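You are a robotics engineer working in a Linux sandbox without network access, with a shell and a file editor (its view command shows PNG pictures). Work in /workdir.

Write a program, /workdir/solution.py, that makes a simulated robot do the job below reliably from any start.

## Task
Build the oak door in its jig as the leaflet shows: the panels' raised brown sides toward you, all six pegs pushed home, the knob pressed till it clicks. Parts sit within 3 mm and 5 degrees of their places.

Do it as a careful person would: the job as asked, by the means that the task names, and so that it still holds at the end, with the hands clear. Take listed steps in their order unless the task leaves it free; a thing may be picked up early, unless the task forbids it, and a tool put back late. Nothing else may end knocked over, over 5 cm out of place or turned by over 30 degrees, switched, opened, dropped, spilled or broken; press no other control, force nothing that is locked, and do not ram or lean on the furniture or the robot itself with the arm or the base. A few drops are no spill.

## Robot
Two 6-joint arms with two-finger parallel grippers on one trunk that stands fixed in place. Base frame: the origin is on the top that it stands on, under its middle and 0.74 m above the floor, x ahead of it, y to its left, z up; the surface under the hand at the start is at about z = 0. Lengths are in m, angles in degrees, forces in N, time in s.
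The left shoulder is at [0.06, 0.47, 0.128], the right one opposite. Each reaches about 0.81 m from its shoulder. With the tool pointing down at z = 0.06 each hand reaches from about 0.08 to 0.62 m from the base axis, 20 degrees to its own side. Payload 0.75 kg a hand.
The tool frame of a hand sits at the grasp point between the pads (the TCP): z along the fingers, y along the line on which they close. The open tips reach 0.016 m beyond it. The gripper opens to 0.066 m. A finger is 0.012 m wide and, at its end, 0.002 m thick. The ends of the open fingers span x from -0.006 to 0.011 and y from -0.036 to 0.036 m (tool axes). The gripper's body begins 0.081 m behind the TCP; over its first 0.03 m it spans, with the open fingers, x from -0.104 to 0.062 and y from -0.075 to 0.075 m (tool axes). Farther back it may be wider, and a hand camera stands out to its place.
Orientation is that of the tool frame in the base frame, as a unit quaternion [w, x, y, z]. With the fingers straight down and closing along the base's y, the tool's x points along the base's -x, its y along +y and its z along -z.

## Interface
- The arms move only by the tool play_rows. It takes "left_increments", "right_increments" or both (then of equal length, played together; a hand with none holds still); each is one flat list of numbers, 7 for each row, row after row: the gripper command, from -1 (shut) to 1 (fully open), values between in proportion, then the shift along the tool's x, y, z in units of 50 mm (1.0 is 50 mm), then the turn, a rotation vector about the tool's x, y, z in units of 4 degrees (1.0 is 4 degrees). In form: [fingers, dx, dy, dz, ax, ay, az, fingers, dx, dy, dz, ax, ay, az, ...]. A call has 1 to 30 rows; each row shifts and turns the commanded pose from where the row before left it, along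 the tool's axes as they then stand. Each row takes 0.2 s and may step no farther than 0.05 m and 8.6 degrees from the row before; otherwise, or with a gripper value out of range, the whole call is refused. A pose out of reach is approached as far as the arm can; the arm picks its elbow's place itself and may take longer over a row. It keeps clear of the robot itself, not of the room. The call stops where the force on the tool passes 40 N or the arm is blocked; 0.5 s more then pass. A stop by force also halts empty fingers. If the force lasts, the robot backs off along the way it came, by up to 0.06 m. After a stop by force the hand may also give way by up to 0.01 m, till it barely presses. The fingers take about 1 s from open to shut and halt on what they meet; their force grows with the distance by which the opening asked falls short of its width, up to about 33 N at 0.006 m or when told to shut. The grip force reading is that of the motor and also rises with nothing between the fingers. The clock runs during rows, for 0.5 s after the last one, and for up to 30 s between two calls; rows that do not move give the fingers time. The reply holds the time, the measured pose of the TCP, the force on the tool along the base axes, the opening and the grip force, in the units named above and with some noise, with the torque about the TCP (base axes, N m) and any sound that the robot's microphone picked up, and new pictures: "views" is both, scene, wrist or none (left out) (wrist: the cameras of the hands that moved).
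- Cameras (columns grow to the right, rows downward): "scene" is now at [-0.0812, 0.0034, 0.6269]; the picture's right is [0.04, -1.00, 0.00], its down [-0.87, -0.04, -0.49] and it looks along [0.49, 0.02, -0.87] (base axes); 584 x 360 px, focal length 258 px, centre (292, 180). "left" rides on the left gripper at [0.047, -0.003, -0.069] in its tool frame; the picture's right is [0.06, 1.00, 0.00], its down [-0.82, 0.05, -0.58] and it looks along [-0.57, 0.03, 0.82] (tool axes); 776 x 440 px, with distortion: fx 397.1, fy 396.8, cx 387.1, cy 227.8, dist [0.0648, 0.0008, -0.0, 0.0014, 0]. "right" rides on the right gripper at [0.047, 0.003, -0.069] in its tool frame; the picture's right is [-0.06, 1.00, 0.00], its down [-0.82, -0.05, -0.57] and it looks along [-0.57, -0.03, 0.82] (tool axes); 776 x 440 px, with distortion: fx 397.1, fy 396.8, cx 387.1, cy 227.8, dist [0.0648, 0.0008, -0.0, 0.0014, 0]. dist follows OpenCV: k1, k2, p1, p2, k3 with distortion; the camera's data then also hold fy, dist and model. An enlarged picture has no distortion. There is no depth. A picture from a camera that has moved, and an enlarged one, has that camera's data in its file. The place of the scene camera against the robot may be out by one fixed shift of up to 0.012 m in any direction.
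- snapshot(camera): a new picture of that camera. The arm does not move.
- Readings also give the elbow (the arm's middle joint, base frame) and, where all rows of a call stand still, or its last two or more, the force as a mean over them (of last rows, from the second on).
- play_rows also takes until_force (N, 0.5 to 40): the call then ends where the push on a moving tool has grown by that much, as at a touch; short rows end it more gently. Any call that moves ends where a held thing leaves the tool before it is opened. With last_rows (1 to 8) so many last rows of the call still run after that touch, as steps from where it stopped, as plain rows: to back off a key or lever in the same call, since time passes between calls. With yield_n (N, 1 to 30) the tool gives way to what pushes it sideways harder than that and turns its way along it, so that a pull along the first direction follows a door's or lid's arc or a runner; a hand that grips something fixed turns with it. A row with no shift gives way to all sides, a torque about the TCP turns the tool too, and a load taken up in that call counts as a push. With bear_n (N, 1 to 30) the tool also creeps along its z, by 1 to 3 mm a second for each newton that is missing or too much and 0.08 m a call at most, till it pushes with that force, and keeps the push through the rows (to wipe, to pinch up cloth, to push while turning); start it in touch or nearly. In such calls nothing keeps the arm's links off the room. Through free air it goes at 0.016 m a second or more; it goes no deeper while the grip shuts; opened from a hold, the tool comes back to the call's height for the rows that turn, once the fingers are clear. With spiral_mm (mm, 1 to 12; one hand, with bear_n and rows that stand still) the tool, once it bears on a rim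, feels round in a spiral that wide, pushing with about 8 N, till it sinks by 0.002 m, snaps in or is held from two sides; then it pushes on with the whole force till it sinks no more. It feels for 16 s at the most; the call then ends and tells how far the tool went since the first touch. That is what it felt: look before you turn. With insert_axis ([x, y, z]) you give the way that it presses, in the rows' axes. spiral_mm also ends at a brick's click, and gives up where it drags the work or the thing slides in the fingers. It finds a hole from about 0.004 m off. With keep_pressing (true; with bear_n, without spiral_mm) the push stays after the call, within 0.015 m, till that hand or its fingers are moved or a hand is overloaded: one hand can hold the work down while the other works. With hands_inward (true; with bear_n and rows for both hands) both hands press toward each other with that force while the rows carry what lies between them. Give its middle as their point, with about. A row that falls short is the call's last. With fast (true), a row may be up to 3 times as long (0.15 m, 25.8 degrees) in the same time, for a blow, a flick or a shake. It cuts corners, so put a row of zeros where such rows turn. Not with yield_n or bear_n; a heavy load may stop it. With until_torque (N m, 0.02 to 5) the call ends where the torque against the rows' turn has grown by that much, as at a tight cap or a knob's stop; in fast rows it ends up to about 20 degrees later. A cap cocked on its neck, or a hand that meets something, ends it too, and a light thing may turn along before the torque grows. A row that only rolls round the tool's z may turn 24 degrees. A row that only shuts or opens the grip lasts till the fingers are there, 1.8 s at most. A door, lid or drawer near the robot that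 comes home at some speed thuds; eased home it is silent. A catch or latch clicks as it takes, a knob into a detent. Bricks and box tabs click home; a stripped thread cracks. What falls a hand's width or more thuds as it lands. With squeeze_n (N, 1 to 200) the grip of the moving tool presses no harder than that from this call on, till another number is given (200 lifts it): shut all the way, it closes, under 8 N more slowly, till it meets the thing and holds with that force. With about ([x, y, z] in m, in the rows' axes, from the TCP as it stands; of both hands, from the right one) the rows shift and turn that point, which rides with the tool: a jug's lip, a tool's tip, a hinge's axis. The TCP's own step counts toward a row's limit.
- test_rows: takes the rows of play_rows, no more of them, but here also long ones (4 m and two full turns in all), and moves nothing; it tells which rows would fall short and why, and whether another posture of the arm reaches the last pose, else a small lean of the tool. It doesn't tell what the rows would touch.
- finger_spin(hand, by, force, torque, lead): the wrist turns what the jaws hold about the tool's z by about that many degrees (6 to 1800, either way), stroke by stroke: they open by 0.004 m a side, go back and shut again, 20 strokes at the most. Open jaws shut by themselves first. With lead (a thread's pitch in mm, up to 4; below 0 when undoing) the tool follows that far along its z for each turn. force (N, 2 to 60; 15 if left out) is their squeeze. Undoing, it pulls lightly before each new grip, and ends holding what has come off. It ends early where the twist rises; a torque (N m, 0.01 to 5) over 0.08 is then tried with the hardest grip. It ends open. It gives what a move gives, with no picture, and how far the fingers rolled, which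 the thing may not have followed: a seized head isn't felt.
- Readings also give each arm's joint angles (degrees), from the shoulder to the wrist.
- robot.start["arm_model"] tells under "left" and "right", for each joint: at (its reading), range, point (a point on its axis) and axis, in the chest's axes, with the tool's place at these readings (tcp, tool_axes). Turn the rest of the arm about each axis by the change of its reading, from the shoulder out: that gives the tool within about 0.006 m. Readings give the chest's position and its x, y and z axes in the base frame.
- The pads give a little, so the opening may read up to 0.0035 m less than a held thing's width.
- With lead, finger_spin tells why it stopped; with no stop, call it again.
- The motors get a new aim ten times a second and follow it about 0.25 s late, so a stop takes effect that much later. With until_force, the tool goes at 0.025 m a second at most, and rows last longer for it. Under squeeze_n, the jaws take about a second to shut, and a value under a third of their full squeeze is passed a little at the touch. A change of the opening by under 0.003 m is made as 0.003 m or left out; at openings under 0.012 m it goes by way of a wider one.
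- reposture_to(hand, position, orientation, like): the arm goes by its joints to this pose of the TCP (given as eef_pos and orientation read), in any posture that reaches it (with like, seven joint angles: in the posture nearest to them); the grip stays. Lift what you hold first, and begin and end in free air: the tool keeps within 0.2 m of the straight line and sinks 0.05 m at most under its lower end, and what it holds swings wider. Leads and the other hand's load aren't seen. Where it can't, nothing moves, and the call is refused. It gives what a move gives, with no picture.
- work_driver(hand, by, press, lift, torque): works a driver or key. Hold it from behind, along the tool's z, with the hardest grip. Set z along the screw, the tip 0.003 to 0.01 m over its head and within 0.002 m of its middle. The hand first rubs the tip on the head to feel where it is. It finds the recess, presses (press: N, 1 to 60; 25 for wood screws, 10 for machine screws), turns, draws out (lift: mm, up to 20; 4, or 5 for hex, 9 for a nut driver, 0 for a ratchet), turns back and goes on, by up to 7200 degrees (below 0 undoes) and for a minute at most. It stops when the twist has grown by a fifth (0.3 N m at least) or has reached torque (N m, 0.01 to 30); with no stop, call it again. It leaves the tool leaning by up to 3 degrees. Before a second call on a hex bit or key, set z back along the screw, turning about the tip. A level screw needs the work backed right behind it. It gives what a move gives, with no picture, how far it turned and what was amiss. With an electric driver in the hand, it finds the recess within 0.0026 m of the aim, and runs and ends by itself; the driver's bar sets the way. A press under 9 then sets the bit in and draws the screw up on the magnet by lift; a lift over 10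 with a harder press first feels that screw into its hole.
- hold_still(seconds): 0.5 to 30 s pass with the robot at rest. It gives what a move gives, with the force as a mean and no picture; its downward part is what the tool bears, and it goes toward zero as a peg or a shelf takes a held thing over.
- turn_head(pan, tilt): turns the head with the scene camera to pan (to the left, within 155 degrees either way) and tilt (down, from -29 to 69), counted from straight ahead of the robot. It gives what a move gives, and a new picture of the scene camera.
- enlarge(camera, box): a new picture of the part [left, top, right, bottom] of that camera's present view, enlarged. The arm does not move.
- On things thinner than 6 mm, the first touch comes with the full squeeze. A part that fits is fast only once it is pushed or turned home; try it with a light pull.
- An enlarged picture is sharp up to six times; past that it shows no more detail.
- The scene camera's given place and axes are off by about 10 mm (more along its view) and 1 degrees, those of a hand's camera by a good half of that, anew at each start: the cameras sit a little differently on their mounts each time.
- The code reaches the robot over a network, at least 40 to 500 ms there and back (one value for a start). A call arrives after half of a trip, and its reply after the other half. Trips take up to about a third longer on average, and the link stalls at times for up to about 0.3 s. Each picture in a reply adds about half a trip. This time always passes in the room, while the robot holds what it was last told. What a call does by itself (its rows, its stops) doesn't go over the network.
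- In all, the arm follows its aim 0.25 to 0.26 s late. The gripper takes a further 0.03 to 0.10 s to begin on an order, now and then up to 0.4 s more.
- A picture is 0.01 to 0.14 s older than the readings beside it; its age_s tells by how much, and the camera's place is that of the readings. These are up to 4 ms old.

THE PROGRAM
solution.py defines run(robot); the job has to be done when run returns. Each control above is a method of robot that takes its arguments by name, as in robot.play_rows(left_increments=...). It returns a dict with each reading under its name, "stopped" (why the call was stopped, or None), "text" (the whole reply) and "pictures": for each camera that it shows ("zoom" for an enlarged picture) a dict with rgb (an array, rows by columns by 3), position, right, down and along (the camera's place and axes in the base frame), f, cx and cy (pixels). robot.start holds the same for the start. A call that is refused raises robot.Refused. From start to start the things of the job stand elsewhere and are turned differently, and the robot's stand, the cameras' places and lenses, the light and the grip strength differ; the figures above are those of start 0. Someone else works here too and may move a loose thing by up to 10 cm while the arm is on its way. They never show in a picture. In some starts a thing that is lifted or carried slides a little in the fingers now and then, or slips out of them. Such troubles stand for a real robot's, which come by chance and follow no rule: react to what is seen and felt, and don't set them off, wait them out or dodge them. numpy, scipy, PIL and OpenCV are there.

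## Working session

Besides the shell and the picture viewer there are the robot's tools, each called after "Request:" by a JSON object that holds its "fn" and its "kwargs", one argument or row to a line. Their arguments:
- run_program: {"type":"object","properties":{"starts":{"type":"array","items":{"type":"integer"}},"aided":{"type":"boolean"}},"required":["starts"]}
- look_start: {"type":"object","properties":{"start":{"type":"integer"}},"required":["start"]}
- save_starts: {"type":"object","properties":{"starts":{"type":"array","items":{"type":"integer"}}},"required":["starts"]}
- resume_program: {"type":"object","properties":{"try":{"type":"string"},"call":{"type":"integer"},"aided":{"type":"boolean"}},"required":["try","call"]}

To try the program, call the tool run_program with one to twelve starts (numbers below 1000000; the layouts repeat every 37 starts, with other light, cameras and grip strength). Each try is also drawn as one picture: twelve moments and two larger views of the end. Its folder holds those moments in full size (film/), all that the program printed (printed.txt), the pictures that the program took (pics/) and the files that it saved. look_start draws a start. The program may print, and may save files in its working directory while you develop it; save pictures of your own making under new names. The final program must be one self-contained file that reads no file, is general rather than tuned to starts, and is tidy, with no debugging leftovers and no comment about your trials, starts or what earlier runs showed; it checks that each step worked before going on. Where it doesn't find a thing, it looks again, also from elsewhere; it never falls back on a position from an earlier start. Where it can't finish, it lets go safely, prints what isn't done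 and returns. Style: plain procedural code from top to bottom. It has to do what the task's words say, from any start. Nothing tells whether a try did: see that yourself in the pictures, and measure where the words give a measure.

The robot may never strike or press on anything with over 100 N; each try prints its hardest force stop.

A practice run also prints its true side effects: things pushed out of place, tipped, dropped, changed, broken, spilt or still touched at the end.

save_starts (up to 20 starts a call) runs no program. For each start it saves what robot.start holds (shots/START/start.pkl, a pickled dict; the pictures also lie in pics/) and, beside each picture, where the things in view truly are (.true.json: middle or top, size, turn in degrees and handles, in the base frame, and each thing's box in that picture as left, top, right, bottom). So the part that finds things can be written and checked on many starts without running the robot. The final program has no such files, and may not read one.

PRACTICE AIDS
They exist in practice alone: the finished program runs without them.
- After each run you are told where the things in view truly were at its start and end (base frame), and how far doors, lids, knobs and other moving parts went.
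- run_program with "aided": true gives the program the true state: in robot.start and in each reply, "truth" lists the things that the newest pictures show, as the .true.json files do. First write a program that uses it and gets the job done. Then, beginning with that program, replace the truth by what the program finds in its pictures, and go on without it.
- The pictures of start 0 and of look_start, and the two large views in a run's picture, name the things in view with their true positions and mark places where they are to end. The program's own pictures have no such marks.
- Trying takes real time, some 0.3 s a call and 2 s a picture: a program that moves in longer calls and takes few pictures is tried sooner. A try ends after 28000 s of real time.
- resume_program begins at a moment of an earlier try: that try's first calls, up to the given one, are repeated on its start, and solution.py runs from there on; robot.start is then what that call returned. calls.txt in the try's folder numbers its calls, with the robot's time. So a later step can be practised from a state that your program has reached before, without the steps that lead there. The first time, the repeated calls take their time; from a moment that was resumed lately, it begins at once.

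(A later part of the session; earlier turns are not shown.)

View /workdir/v/a.png

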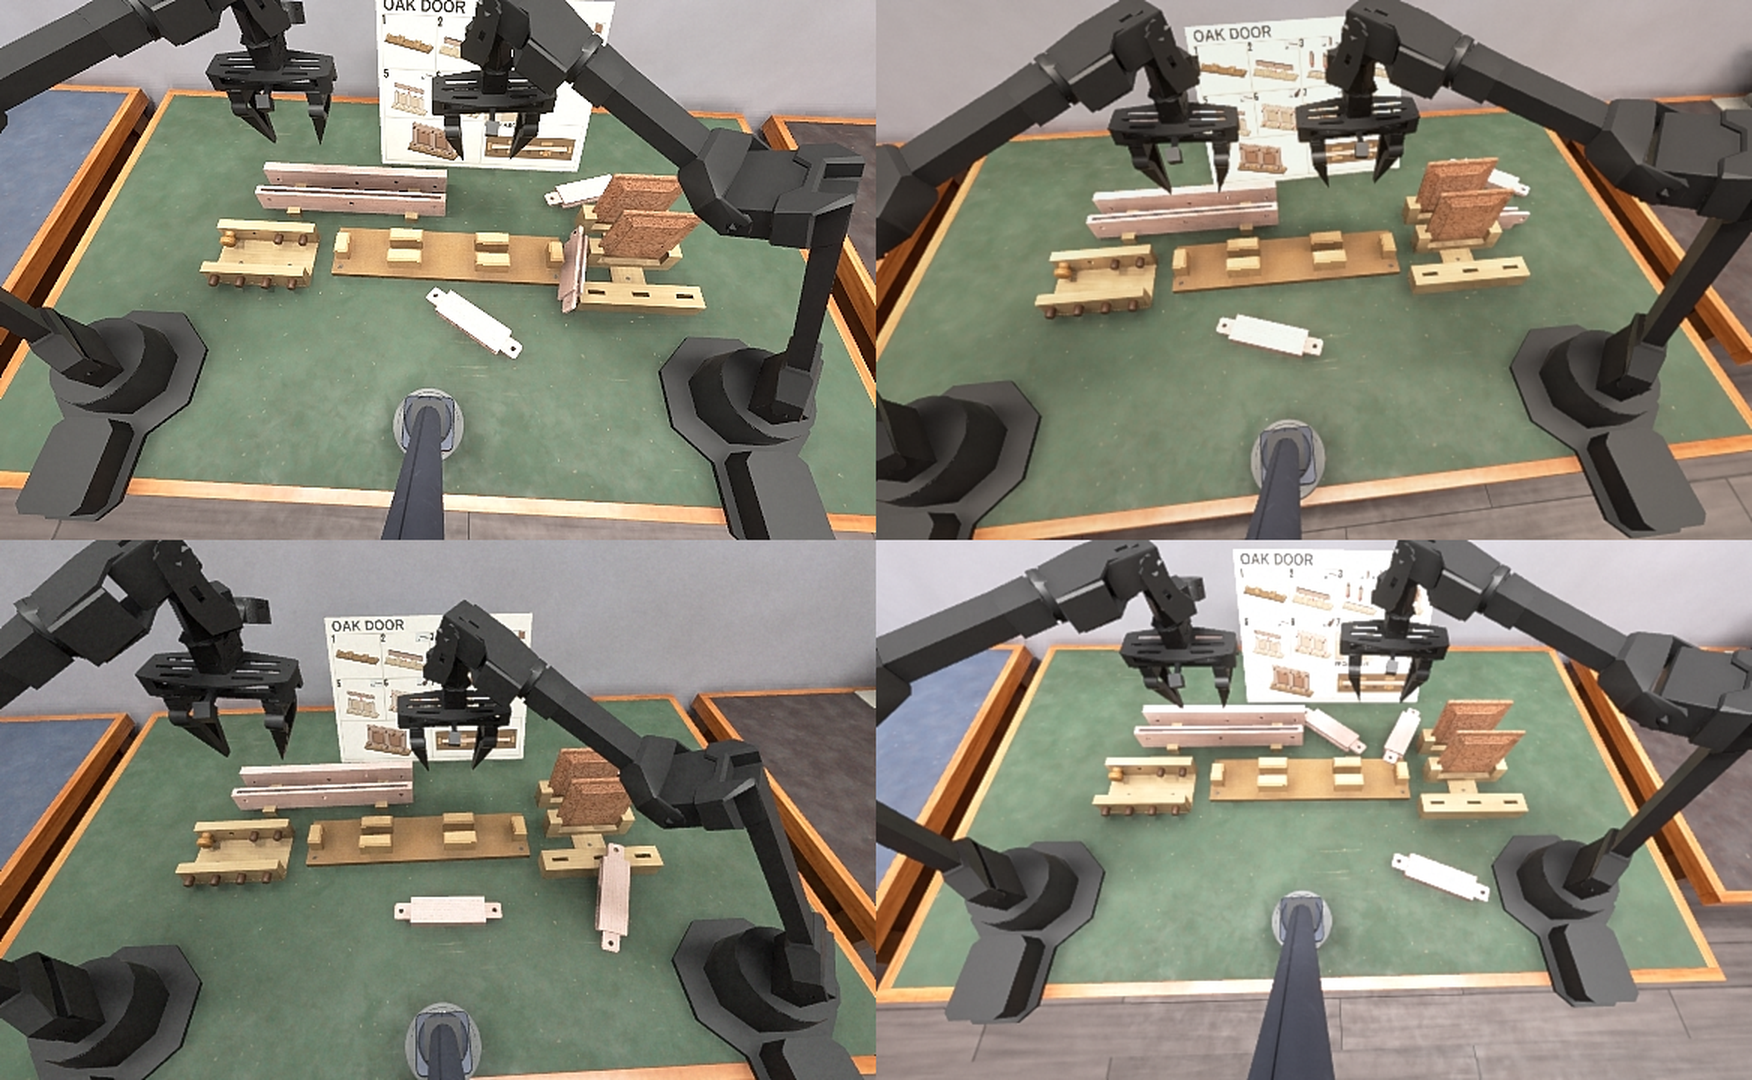

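Request:
{"fn": "save_starts", "kwargs": {
  "starts": [20,21,22,23,24,25,26,27,28,29,30,31,32,33,34,35,36,37,38,39]
}}

```text
shots/20: start.pkl, pics/000_scene.true.json, pics/000_right.true.json, pics/000_left.true.json
shots/21: start.pkl, pics/000_scene.true.json, pics/000_right.true.json, pics/000_left.true.json
shots/22: start.pkl, pics/000_scene.true.json, pics/000_right.true.json, pics/000_left.true.json
shots/23: start.pkl, pics/000_scene.true.json, pics/000_right.true.json, pics/000_left.true.json
shots/24: start.pkl, pics/000_scene.true.json, pics/000_right.true.json, pics/000_left.true.json
shots/25: start.pkl, pics/000_scene.true.json, pics/000_right.true.json, pics/000_left.true.json
shots/26: start.pkl, pics/000_scene.true.json, pics/000_right.true.json, pics/000_left.true.json
shots/27: start.pkl, pics/000_scene.true.json, pics/000_right.true.json, pics/000_left.true.json
shots/28: start.pkl, pics/000_scene.true.json, pics/000_right.true.json, pics/000_left.true.json
shots/29: start.pkl, pics/000_scene.true.json, pics/000_right.true.json, pics/000_left.true.json
shots/30: start.pkl, pics/000_scene.true.json, pics/000_right.true.json, pics/000_left.true.json
shots/31: start.pkl, pics/000_scene.true.json, pics/000_right.true.json, pics/000_left.true.json
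shots/32: start.pkl, pics/000_scene.true.json, pics/000_right.true.json, pics/000_left.true.json
shots/33: start.pkl, pics/000_scene.true.json, pics/000_right.true.json, pics/000_left.true.json
shots/34: start.pkl, pics/000_scene.true.json, pics/000_right.true.json, pics/000_left.true.json
shots/35: start.pkl, pics/000_scene.true.json, pics/000_right.true.json, pics/000_left.true.json
shots/36: start.pkl, pics/000_scene.true.json, pics/000_right.true.json, pics/000_left.true.json
shots/37: start.pkl, pics/000_scene.true.json, pics/000_right.true.json, pics/000_left.true.json
shots/38: start.pkl, pics/000_scene.true.json, pics/000_right.true.json, pics/000_left.true.json
shots/39: start.pkl, pics/000_scene.true.json, pics/000_right.true.json, pics/000_left.true.json
```

```bash
cd /workdir; cat > solution.py <<'E'
import numpy as np
def run(robot):
    rows=[]
    for i in range(8): rows+= [1,0.3,0.0,0,0,0,0]
    L=[];R=[]
    for i in range(8):
        L+=[1,0.1,0.6,0,0,0,0]; R+=[1,0.1,-0.9,-0.1,0,0,0]
    r=robot.play_rows(left_increments=L,right_increments=R,views='none')
    print(r['text'])
    r=robot.turn_head(pan=-5,tilt=35)
    print(r['text'])
    p=r['pictures']['scene']
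    def pr(X):
        d=np.array(X)-p['position']
        return p['cx']+p['f']*d@p['right']/(d@p['along']),p['cy']+p['f']*d@p['down']/(d@p['along'])
    a=pr([0.68,0.135,0.27]);b=pr([0.56,-0.295,0.0])
    print(a,b)
    x0,y0,x1,y1=a[0]-8,a[1]-5,b[0]+8,b[1]+5
    r=robot.enlarge(camera='scene',box=[int(x0),int(y0),int(x1),int(y1)])
    print(r['text'])
    xm=(x0+x1)/2;ym=(y0+y1)/2
    for bx in [(x0,y0,xm+8,ym+8),(xm-8,y0,x1,ym+8),(x0,ym-8,xm+8,y1),(xm-8,ym-8,x1,y1)]:
        r=robot.enlarge(camera='scene',box=[int(v) for v in bx])
        print({k:(v.shape if k=='rgb' else v) for k,v in r['pictures']['zoom'].items()})
    r=robot.turn_head(pan=0,tilt=60)
    for bx in [(100,120,220,220),(200,120,320,220),(300,120,420,220),(380,100,500,220),(160,90,320,160)]:
        r=robot.enlarge(camera='scene',box=[int(v) for v in bx])
        print(r['text'])
E
```

```text
(no output)
```

Request:
{"fn": "run_program", "kwargs": {
  "starts": [0],
  "aided": true
}}

```text
start 0: the program ran to its end; ended at 8 s after 13 calls; force stops 0; side effects: none; picture: runs/004_start0/film.png
truly, at the start (base frame, m): plain door stile middle [0.4, 0.17, 0.031], turned -90.0 degrees; knob stile middle [0.46, 0.17, 0.031], turned -90.0 degrees; end rail middle [0.17, -0.065, 0.01], turned 146.0 degrees; double-grooved rail middle [0.274, -0.241, 0.032], turned 90.0 degrees; end rail middle [0.469, -0.301, 0.01], turned -161.0 degrees; raised door panel middle [0.308, -0.35, 0.08], turned -90.0 degrees; raised door panel middle [0.383, -0.35, 0.08], turned -90.0 degrees; walnut peg middle [0.227, 0.248, 0.03], turned -90.0 degrees; walnut peg middle [0.227, 0.293, 0.03], turned -90.0 degrees; walnut peg middle [0.227, 0.338, 0.03], turned -90.0 degrees; walnut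 peg middle [0.227, 0.383, 0.03], turned -90.0 degrees; walnut peg middle [0.317, 0.248, 0.03], turned -90.0 degrees; walnut peg middle [0.317, 0.293, 0.03], turned -90.0 degrees; door knob middle [0.306, 0.383, 0.029], turned -90.0 degrees; door leaflet middle [0.624, -0.08, 0.133], turned -90.0 degrees
truly, at the end (base frame, m): plain door stile middle [0.4, 0.17, 0.031], turned -90.0 degrees; knob stile middle [0.46, 0.17, 0.031], turned -90.0 degrees; end rail middle [0.17, -0.065, 0.01], turned 146.0 degrees; double-grooved rail middle [0.274, -0.241, 0.032], turned 90.0 degrees; end rail middle [0.469, -0.301, 0.01], turned -161.0 degrees; raised door panel middle [0.308, -0.35, 0.08], turned -90.0 degrees; raised door panel middle [0.383, -0.35, 0.08], turned -90.0 degrees; walnut peg middle [0.227, 0.248, 0.03], turned -90.0 degrees; walnut peg middle [0.227, 0.293, 0.03], turned -90.0 degrees; walnut peg middle [0.227, 0.338, 0.03], turned -90.0 degrees; walnut peg middle [0.227, 0.383, 0.03], turned -90.0 degrees; walnut peg middle [0.317, 0.248, 0.03], turned -90.0 degrees; walnut peg middle [0.317, 0.293, 0.03], turned -90.0 degrees; door knob middle [0.306, 0.383, 0.029], turned -90.0 degrees
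00.4, 0.2, 98.8, 9.6]
right_elbow: [0.022, -0.4771, 0.431]
left joints allow a turn about the tool's z of: [170.0, -170.0]
right joints allow a turn about the tool's z of: [160.0, -180.0]
chest position: [-0.0002, 0.0001, 0.128]
chest axes: [[1.0, 0.0, 0.0], [0.0, 1.0, 0.0], [0.0, 0.0, 1.0]]
head pan, tilt: [2.5, 60.9]
time: 3.7
left_eef_pos: [0.3239, 0.4504, 0.2321]
left_orientation: [-0.007, 0.0, 1.0, -0.001]
left_ft_force: [5.4, -0.9, 1.7]
left_moment: [-0.03, -0.11, 0.0]
left_opening: 0.0659
left_finger_force: 0.0
left_joint angles: [4.2, -17.3, 0.0, 107.4, 0.1, 90.8, 4.1]
left_elbow: [0.0282, 0.4719, 0.4318]
right_eef_pos: [0.3116, -0.4272, 0.2737]
right_orientation: [-0.006, -0.001, 1.0, 0.001]
right_ft_force: [4.6, 2.1, 2.9]
right_moment: [-0.04, -0.11, -0.04]
right_opening: 0.0659
right_finger_force: 0.0
right_joint angles: [9.5, -18.6, 0.0, 100.5, 0.2, 98.8, 9.3]
right_elbow: [0.021, -0.4759, 0.4309]
chest position: [-0.0002, 0.0001, 0.128]
chest axes: [[1.0, 0.0, 0.0], [0.0, 1.0, 0.0], [0.0, 0.0, 1.0]]
head pan, tilt: [-5.1, 35.1]
(np.float64(225.68962250432477), np.float64(153.73861959979058)) (np.float64(357.81460736692236), np.float64(232.95025641880693))
3.95 times; it has an f, cx and cy of its own
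{'position': array([-0.0502, -0.0098,  0.6702]), 'right': array([-0.0887, -0.9961,  0.    ]), 'down': array([-0.572 ,  0.051 , -0.8187]), 'along': array([ 0.8154, -0.0726, -0.5743]), 'f': 1755.8, 'cx': 522.9, 'cy': 217.4, 'age_s': 0.03, 'rgb': (360, 584, 3)}
{'position': array([-0.0502, -0.0098,  0.6702]), 'right': array([-0.0887, -0.9961,  0.    ]), 'down': array([-0.572 ,  0.051 , -0.8187]), 'along': array([ 0.8154, -0.0726, -0.5743]), 'f': 1755.8, 'cx': 74.6, 'cy': 217.4, 'age_s': 0.024, 'rgb': (360, 584, 3)}
{'position': array([-0.0502, -0.0098,  0.6702]), 'right': array([-0.0887, -0.9961,  0.    ]), 'down': array([-0.572 ,  0.051 , -0.8187]), 'along': array([ 0.8154, -0.0726, -0.5743]), 'f': 1789.6, 'cx': 527.4, 'cy': -34.6, 'age_s': 0.032, 'rgb': (360, 584, 3)}
{'position': array([-0.0502, -0.0098,  0.6702]), 'right': array([-0.0887, -0.9961,  0.    ]), 'down': array([-0.572 ,  0.051 , -0.8187]), 'along': array([ 0.8154, -0.0726, -0.5743]), 'f': 1789.6, 'cx': 70.5, 'cy': -34.6, 'age_s': 0.016, 'rgb': (360, 584, 3)}
3.60 times; it has an f, cx and cy of its own
3.60 times; it has an f, cx and cy of its own
3.60 times; it has an f, cx and cy of its own
3.00 times; it has an f, cx and cy of its own
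3.65 times; it has an f, cx and cy of its own
```

```bash
cd /workdir; ls -R runs/004_start0; cat runs/004_start0/calls.txt | cut -c1-200; python3 -c "
from PIL import Image
import glob
f=sorted(glob.glob('runs/004_start0/pics/*zoom.png'))
print(f)
ims=[Image.open(x) for x in f[1:5]]
W=Image.new('RGB',(584*2,720))
for i,m in enumerate(ims): W.paste(m,((i%2)*584,(i//2)*360))
W.resize((584*3,1080),Image.LANCZOS).save('v/a.png')
ims=[Image.open(x) for x in f[5:]]
W=Image.new('RGB',(584*3,720))
for i,m in enumerate(ims): W.paste(m,((i%3)*584,(i//3)*360))
W.save('v/b.png')
"
```

```text
runs/004_start0:
calls.txt
film
film.png
pics
printed.txt
solution.py

runs/004_start0/film:
00_0s.png
01_0s.png
02_4s.png
03_4s.png
04_4s.png
05_4s.png
06_6s.png
07_6s.png
08_6s.png
09_6s.png
10_8s.png
11_8s.png

runs/004_start0/pics:
000_left.json
000_left.png
000_right.json
000_right.png
000_scene.json
000_scene.png
002_scene.json
002_scene.png
003_zoom.json
003_zoom.png
004_zoom.json
004_zoom.png
005_zoom.json
005_zoom.png
006_zoom.json
006_zoom.png
007_zoom.json
007_zoom.png
008_scene.json
008_scene.png
009_zoom.json
009_zoom.png
010_zoom.json
010_zoom.png
011_zoom.json
011_zoom.png
012_zoom.json
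012_zoom.png
013_zoom.json
013_zoom.png
1 2.2 s play_rows
2 3.7 s turn_head
3 3.9 s enlarge
4 4.2 s enlarge
5 4.4 s enlarge
6 4.7 s enlarge
7 4.9 s enlarge
8 6.4 s turn_head
9 6.7 s enlarge
10 6.9 s enlarge
11 7.2 s enlarge
12 7.4 s enlarge
13 7.7 s enlarge
['runs/004_start0/pics/003_zoom.png', 'runs/004_start0/pics/004_zoom.png', 'runs/004_start0/pics/005_zoom.png', 'runs/004_start0/pics/006_zoom.png', 'runs/004_start0/pics/007_zoom.png', 'runs/004_start0/pics/009_zoom.png', 'runs/004_start0/pics/010_zoom.png', 'runs/004_start0/pics/011_zoom.png', 'runs/004_start0/pics/012_zoom.png', 'runs/004_start0/pics/013_zoom.png']
```

View /workdir/v/a.png

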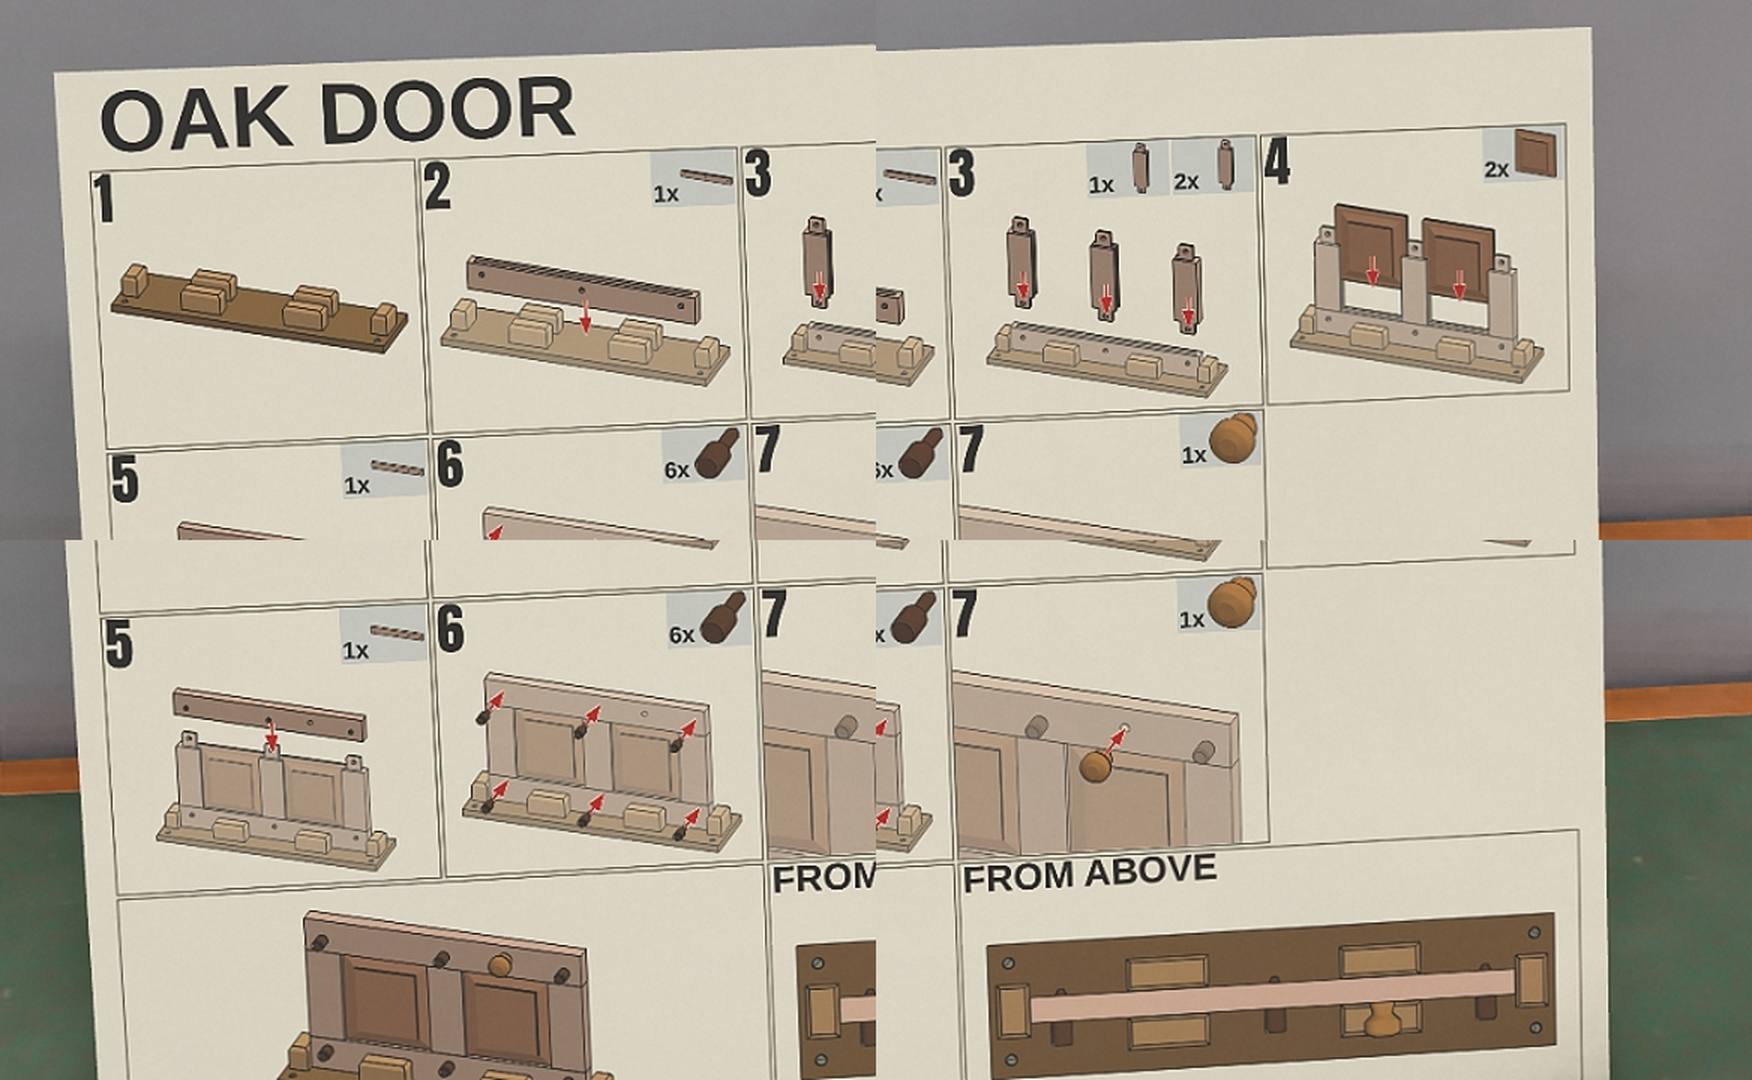

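View /workdir/v/b.png

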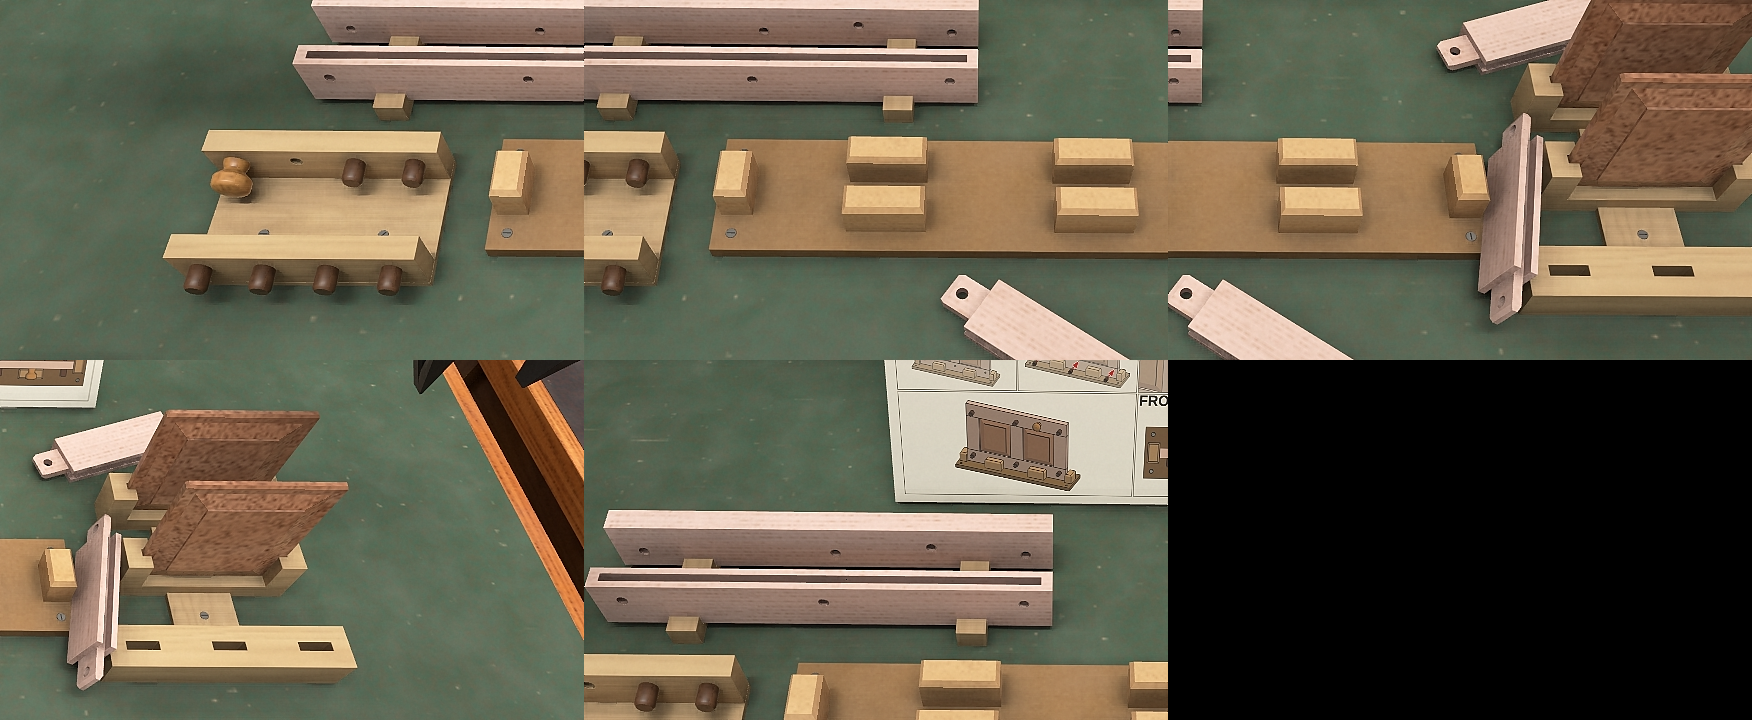

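```bash
cd /workdir; cat > tab.py <<'E'
import json,sys
for s in range(int(sys.argv[1]),int(sys.argv[2])):
    th={}
    d=json.load(open(f'shots/{s}/pics/000_scene.true.json'))['things']
    for c in ['left','right']:
        for t in json.load(open(f'shots/{s}/pics/000_{c}.true.json'))['things']:
            if not any(u['name']==t['name'] and u['centre']==t['centre'] for u in d): d.append(t)
    k=[t for t in d if t['name']=='door knob'][0]['centre']
    print('---',s,'shift',round(k[0]-0.306,3),round(k[1]-0.383,3), [t['centre'][:2] for t in d if 'leaf' in t['name']],len([t for t in d if 'peg' in t['name']]))
    ox,oy=k[0]-0.306,k[1]-0.383
    for t in d:
        if 'peg' in t['name'] or 'door knob' in t['name'] or 'leaf' in t['name']: continue
        c=t['centre']
        if 'panel' in t['name'] and abs(c[1]-oy+.35)<.002 and t['yaw']==-90 and t['tilt']<2: continue
        if 'stile' in t['name'] and abs(c[1]-oy-.17)<.002 and t['yaw']==-90 and abs(c[2]-.031)<.002: continue
        print('  ',t['name'][:6],c,t['yaw'],t['tilt'],t['foot_top_z'])
E
python3 tab.py 0 40
python3 -c "
from PIL import Image, ImageDraw
for b in range(3):
  W=Image.new('RGB',(584*3,300*4))
  for i in range(12):
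    s=4+b*12+i
    m=Image.open(f'shots/{s}/pics/000_scene.png').crop((0,30,584,330)); ImageDraw.Draw(m).text((5,5),str(s),fill='red',font_size=24)
    W.paste(m,((i%3)*584,(i//3)*300))
  W.save(f'v/l{b}.png')
"
```

```text
--- 0 shift 0.0 0.0 [[0.624, -0.08]] 6
   end ra [0.17, -0.065, 0.01] 146.0 90 [0.0, 0.019]
   double [0.274, -0.241, 0.032] 90.0 94 [0.001, 0.063]
   end ra [0.469, -0.301, 0.01] -161.0 90 [0.0, 0.019]
--- 1 shift 0.05 0.0 [[0.671, -0.081]] 6
   end ra [0.531, -0.484, 0.01] -37.0 90 [0.0, 0.019]
   double [0.397, -0.425, 0.026] 90.0 87 [-0.002, 0.054]
   end ra [0.194, 0.02, 0.01] -20.0 90 [0.0, 0.019]
--- 2 shift 0.05 0.05 [[0.663, -0.006]] 6
   double [0.205, -0.299, 0.029] -105.0 74 [-0.008, 0.065]
   end ra [0.197, -0.019, 0.01] -2.0 90 [0.0, 0.019]
--- 3 shift 0.0 0.0 [[0.624, -0.08]] 6
   plain  [0.4, 0.176, 0.031] -90.0 0 [0.008, 0.053]
   end ra [0.079, -0.259, 0.01] -23.0 90 [0.0, 0.019]
   double [0.417, -0.236, 0.012] -118.0 87 [-0.001, 0.026]
   end ra [0.434, -0.072, 0.01] 139.0 90 [0.0, 0.019]
--- 4 shift 0.05 -0.05 [[0.677, -0.134]] 6
   end ra [0.234, -0.559, 0.01] -134.0 90 [0.0, 0.019]
   double [0.338, -0.394, 0.095] -90.0 10 [0.005, 0.186]
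   end ra [0.477, -0.164, 0.01] -33.0 90 [0.0, 0.019]
--- 5 shift 0.05 -0.15 [[0.661, -0.158]] 6
   end ra [0.501, -0.378, 0.01] -135.0 90 [0.0, 0.019]
   double [0.301, -0.348, 0.033] 21.0 102 [-0.006, 0.071]
   end ra [0.142, -0.652, 0.01] 23.0 90 [0.0, 0.019]
--- 6 shift 0.0 0.0 [[0.61, -0.128]] 6
   end ra [0.235, -0.213, 0.032] -178.0 83 [-0.004, 0.067]
   double [0.082, -0.198, 0.01] -21.0 90 [0.0, 0.019]
   end ra [0.077, -0.316, 0.017] 58.0 90 [0.0, 0.034]
--- 7 shift 0.0 0.0 [[0.624, -0.08]] 6
   plain  [0.154, 0.107, 0.023] -83.0 0 [0.0, 0.045]
   end ra [0.47, -0.162, 0.01] -23.0 90 [0.0, 0.019]
   double [0.393, -0.202, 0.01] -30.0 90 [0.0, 0.019]
   end ra [0.538, -0.32, 0.011] 105.0 89 [0.0, 0.023]
--- 8 shift 0.05 0.15 [] 6
   plain  [0.185, 0.291, 0.023] -90.0 0 [0.0, 0.045]
   end ra [0.265, -0.136, 0.044] 111.0 90 [0.034, 0.053]
   double [0.141, -0.292, 0.01] 14.0 90 [0.0, 0.019]
   end ra [0.12, -0.098, 0.01] -9.0 90 [0.0, 0.019]
--- 9 shift 0.05 0.15 [] 6
   plain  [0.409, 0.398, 0.023] 92.0 0 [0.0, 0.045]
   end ra [0.159, 0.175, 0.01] 5.0 90 [0.0, 0.019]
   double [0.249, -0.031, 0.01] -17.0 90 [0.0, 0.019]
   end ra [0.458, -0.334, 0.01] -107.0 90 [0.0, 0.019]
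--- 10 shift 0.05 0.05 [[0.674, -0.03]] 6
   double [0.219, -0.057, 0.01] 169.0 90 [0.0, 0.019]
   end ra [0.473, -0.203, 0.012] 70.0 92 [-0.001, 0.026]
--- 11 shift 0.0 0.0 [[0.624, -0.08]] 6
   end ra [0.468, -0.248, 0.01] -148.0 90 [0.0, 0.019]
   double [0.15, -0.052, 0.01] -151.0 90 [0.0, 0.019]
   end ra [0.406, -0.446, 0.081] 39.0 28 [-0.004, 0.167]
   raised [0.382, -0.349, 0.08] -90.0 2 [0.009, 0.15]
--- 12 shift 0.05 0.05 [[0.673, -0.026]] 6
   plain  [0.271, 0.014, 0.023] -91.0 0 [0.0, 0.045]
   end ra [0.152, 0.1, 0.01] -161.0 90 [0.0, 0.019]
   double [0.544, -0.391, 0.01] 173.0 90 [0.0, 0.019]
   end ra [0.267, -0.228, 0.045] 87.0 84 [0.025, 0.065]
--- 13 shift 0.0 0.05 [[0.592, -0.096]] 6
   end ra [0.453, -0.425, 0.01] 163.0 90 [0.0, 0.019]
   double [0.066, -0.292, 0.01] -15.0 90 [0.0, 0.019]
   end ra [0.335, -0.489, 0.01] 49.0 90 [0.0, 0.019]
--- 14 shift 0.05 -0.15 [[0.662, -0.198]] 6
   end ra [0.142, -0.144, 0.01] -124.0 90 [0.0, 0.019]
   double [0.483, -0.296, 0.01] 3.0 90 [0.0, 0.019]
   end ra [0.557, -0.547, 0.01] 45.0 90 [0.0, 0.019]
--- 15 shift 0.05 0.1 [] 6
   end ra [0.202, 0.038, 0.01] -56.0 90 [0.0, 0.019]
   double [0.456, -0.069, 0.01] 170.0 90 [0.0, 0.019]
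   end ra [0.536, -0.045, 0.01] 178.0 90 [0.0, 0.019]
--- 16 shift 0.05 0.15 [] 6
   end ra [0.488, 0.013, 0.01] 42.0 90 [0.0, 0.019]
   double [0.135, -0.198, 0.01] 163.0 90 [0.0, 0.019]
   end ra [0.131, 0.181, 0.01] -163.0 90 [0.0, 0.019]
--- 17 shift 0.0 0.0 [[0.62, -0.05]] 6
   end ra [0.357, -0.03, 0.044] -145.0 63 [-0.008, 0.097]
   double [0.091, -0.275, 0.01] 151.0 90 [0.0, 0.019]
   end ra [0.324, 0.003, 0.042] -42.0 77 [0.006, 0.079]
--- 18 shift 0.0 0.0 [[0.616, -0.084]] 6
   end ra [0.454, -0.207, 0.01] -171.0 90 [0.0, 0.019]
   double [0.07, -0.267, 0.01] 14.0 90 [0.0, 0.019]
   end ra [0.433, -0.436, 0.01] 136.0 90 [0.0, 0.019]
--- 19 shift 0.05 0.15 [] 6
   end ra [0.149, 0.144, 0.01] 73.0 90 [0.0, 0.019]
   double [0.192, -0.039, 0.01] 163.0 90 [0.0, 0.019]
   end ra [0.476, -0.094, 0.01] -164.0 90 [0.0, 0.019]
--- 20 shift 0.05 -0.05 [[0.658, -0.136]] 6
   plain  [0.46, -0.139, 0.027] 94.0 1 [0.0, 0.054]
   end ra [0.162, -0.129, 0.01] -88.0 90 [0.0, 0.019]
   double [0.171, -0.286, 0.01] -170.0 90 [0.0, 0.019]
   end ra [0.338, -0.323, 0.088] 68.0 15 [-0.002, 0.178]
--- 21 shift 0.05 0.15 [[0.668, 0.069]] 6
   end ra [0.108, -0.177, 0.01] 53.0 90 [0.0, 0.019]
   double [0.14, -0.318, 0.01] 90.0 90 [0.0, 0.019]
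   end ra [0.342, 0.124, 0.022] 83.0 90 [0.012, 0.031]
--- 22 shift 0.0 0.05 [[0.628, -0.02]] 6
   end ra [0.342, -0.194, 0.023] 91.0 90 [0.0, 0.045]
   double [0.183, 0.053, 0.01] -7.0 90 [0.0, 0.019]
   end ra [0.453, -0.16, 0.01] 13.0 90 [0.0, 0.019]
--- 23 shift 0.05 -0.15 [[0.674, -0.23]] 6
   end ra [0.138, -0.652, 0.01] 1.0 90 [0.0, 0.019]
   double [0.483, -0.297, 0.029] 5.0 90 [0.019, 0.038]
   end ra [0.497, -0.291, 0.01] -158.0 90 [0.0, 0.019]
--- 24 shift 0.05 0.0 [[0.68, -0.079]] 6
   end ra [0.194, -0.085, 0.01] 23.0 90 [0.0, 0.019]
   double [0.187, -0.257, 0.01] -29.0 90 [0.0, 0.019]
   end ra [0.487, -0.264, 0.01] 44.0 90 [0.0, 0.019]
--- 25 shift 0.0 -0.1 [[0.63, -0.109]] 6
   end ra [0.116, -0.195, 0.01] 145.0 90 [0.0, 0.019]
   double [0.507, -0.431, 0.01] -107.0 90 [0.0, 0.019]
   end ra [0.277, -0.606, 0.01] 130.0 90 [0.0, 0.019]
--- 26 shift 0.05 0.15 [[0.656, 0.117]] 6
   end ra [0.43, 0.105, 0.037] 34.0 69 [-0.009, 0.084]
   double [0.333, -0.383, 0.01] 95.0 90 [0.0, 0.019]
   end ra [0.39, 0.15, 0.042] 35.0 65 [-0.009, 0.094]
--- 27 shift 0.0 -0.1 [[0.631, -0.193]] 6
   end ra [0.331, -0.548, 0.079] -146.0 30 [-0.004, 0.162]
   double [0.177, -0.628, 0.01] -77.0 90 [0.0, 0.019]
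   end ra [0.424, -0.294, 0.01] 10.0 90 [0.0, 0.019]
--- 28 shift 0.05 0.05 [[0.674, -0.03]] 6
   plain  [0.22, 0.092, 0.023] 102.0 0 [0.0, 0.045]
   end ra [0.479, 0.049, 0.05] -84.0 58 [-0.007, 0.107]
   double [0.52, -0.352, 0.01] 154.0 90 [0.0, 0.019]
   end ra [0.48, -0.091, 0.01] -19.0 90 [0.0, 0.019]
--- 29 shift 0.05 -0.05 [[0.669, -0.092]] 6
   end ra [0.183, -0.243, 0.02] -16.0 90 [0.0, 0.04]
   double [0.264, -0.254, 0.028] -85.0 74 [-0.007, 0.063]
   end ra [0.129, -0.112, 0.01] 170.0 90 [0.0, 0.019]
--- 30 shift 0.0 -0.1 [[0.607, -0.202]] 6
   knob s [0.461, 0.073, 0.031] -90.0 90 [0.008, 0.053]
   end ra [0.18, 0.014, 0.01] 6.0 90 [0.0, 0.019]
   double [0.199, -0.251, 0.01] -2.0 90 [0.0, 0.019]
   end ra [0.129, -0.159, 0.01] -78.0 90 [0.0, 0.019]
--- 31 shift 0.05 -0.15 [[0.677, -0.196]] 6
   plain  [0.331, 0.364, 0.023] -179.0 0 [0.0, 0.045]
   end ra [0.473, -0.087, 0.028] 175.0 90 [0.018, 0.037]
   double [0.254, -0.269, 0.01] 13.0 90 [0.0, 0.019]
   end ra [0.511, -0.272, 0.01] 1.0 90 [0.0, 0.019]
--- 32 shift 0.05 0.05 [[0.66, -0.054]] 6
   end ra [0.487, -0.084, 0.01] -17.0 90 [0.0, 0.019]
   double [0.165, -0.244, 0.01] 168.0 90 [0.0, 0.019]
   end ra [0.489, -0.045, 0.03] 82.0 85 [0.013, 0.047]
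--- 33 shift 0.05 0.15 [[0.672, -0.011]] 6
   end ra [0.518, 0.102, 0.023] -118.0 90 [0.0, 0.045]
   double [0.072, -0.245, 0.01] 15.0 90 [0.0, 0.019]
   end ra [0.202, -0.046, 0.01] 150.0 90 [0.0, 0.019]
--- 34 shift 0.05 0.15 [[0.674, 0.07]] 6
   plain  [0.177, 0.166, 0.023] -115.0 0 [0.0, 0.045]
   knob s [0.511, 0.308, 0.031] -90.0 90 [0.008, 0.053]
   end ra [0.141, -0.132, 0.01] -154.0 90 [0.0, 0.019]
   double [0.135, -0.341, 0.01] -90.0 90 [0.0, 0.019]
   end ra [0.509, -0.082, 0.01] -150.0 90 [0.0, 0.019]
--- 35 shift 0.0 0.0 [[0.618, -0.141]] 6
   plain  [0.155, 0.032, 0.023] 82.0 0 [0.0, 0.045]
   end ra [0.037, -0.165, 0.01] 33.0 90 [0.0, 0.019]
   double [0.261, -0.516, 0.01] -55.0 90 [0.0, 0.019]
   end ra [0.073, -0.179, 0.029] -7.0 90 [0.019, 0.038]
--- 36 shift 0.05 -0.05 [[0.643, -0.139]] 6
   plain  [0.14, 0.237, 0.023] 77.0 0 [0.0, 0.045]
   end ra [0.09, -0.291, 0.01] -163.0 90 [0.0, 0.019]
   double [0.251, -0.556, 0.01] 56.0 90 [0.0, 0.019]
   end ra [0.219, -0.097, 0.01] -177.0 90 [0.0, 0.019]
--- 37 shift 0.0 0.0 [[0.624, -0.08]] 6
   end ra [0.17, -0.065, 0.01] 146.0 90 [0.0, 0.019]
   double [0.274, -0.241, 0.032] 90.0 94 [0.001, 0.063]
   end ra [0.469, -0.301, 0.01] -161.0 90 [0.0, 0.019]
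--- 38 shift 0.05 0.0 [[0.671, -0.08]] 6
   end ra [0.531, -0.484, 0.01] -37.0 90 [0.0, 0.019]
   double [0.397, -0.425, 0.026] 90.0 87 [-0.002, 0.054]
   end ra [0.194, 0.02, 0.01] -20.0 90 [0.0, 0.019]
--- 39 shift 0.05 0.05 [[0.663, -0.006]] 6
   end ra [0.461, -0.437, 0.01] 102.0 90 [0.0, 0.019]
   double [0.205, -0.299, 0.029] -105.0 74 [-0.008, 0.065]
   end ra [0.197, -0.019, 0.01] -2.0 90 [0.0, 0.019]
```

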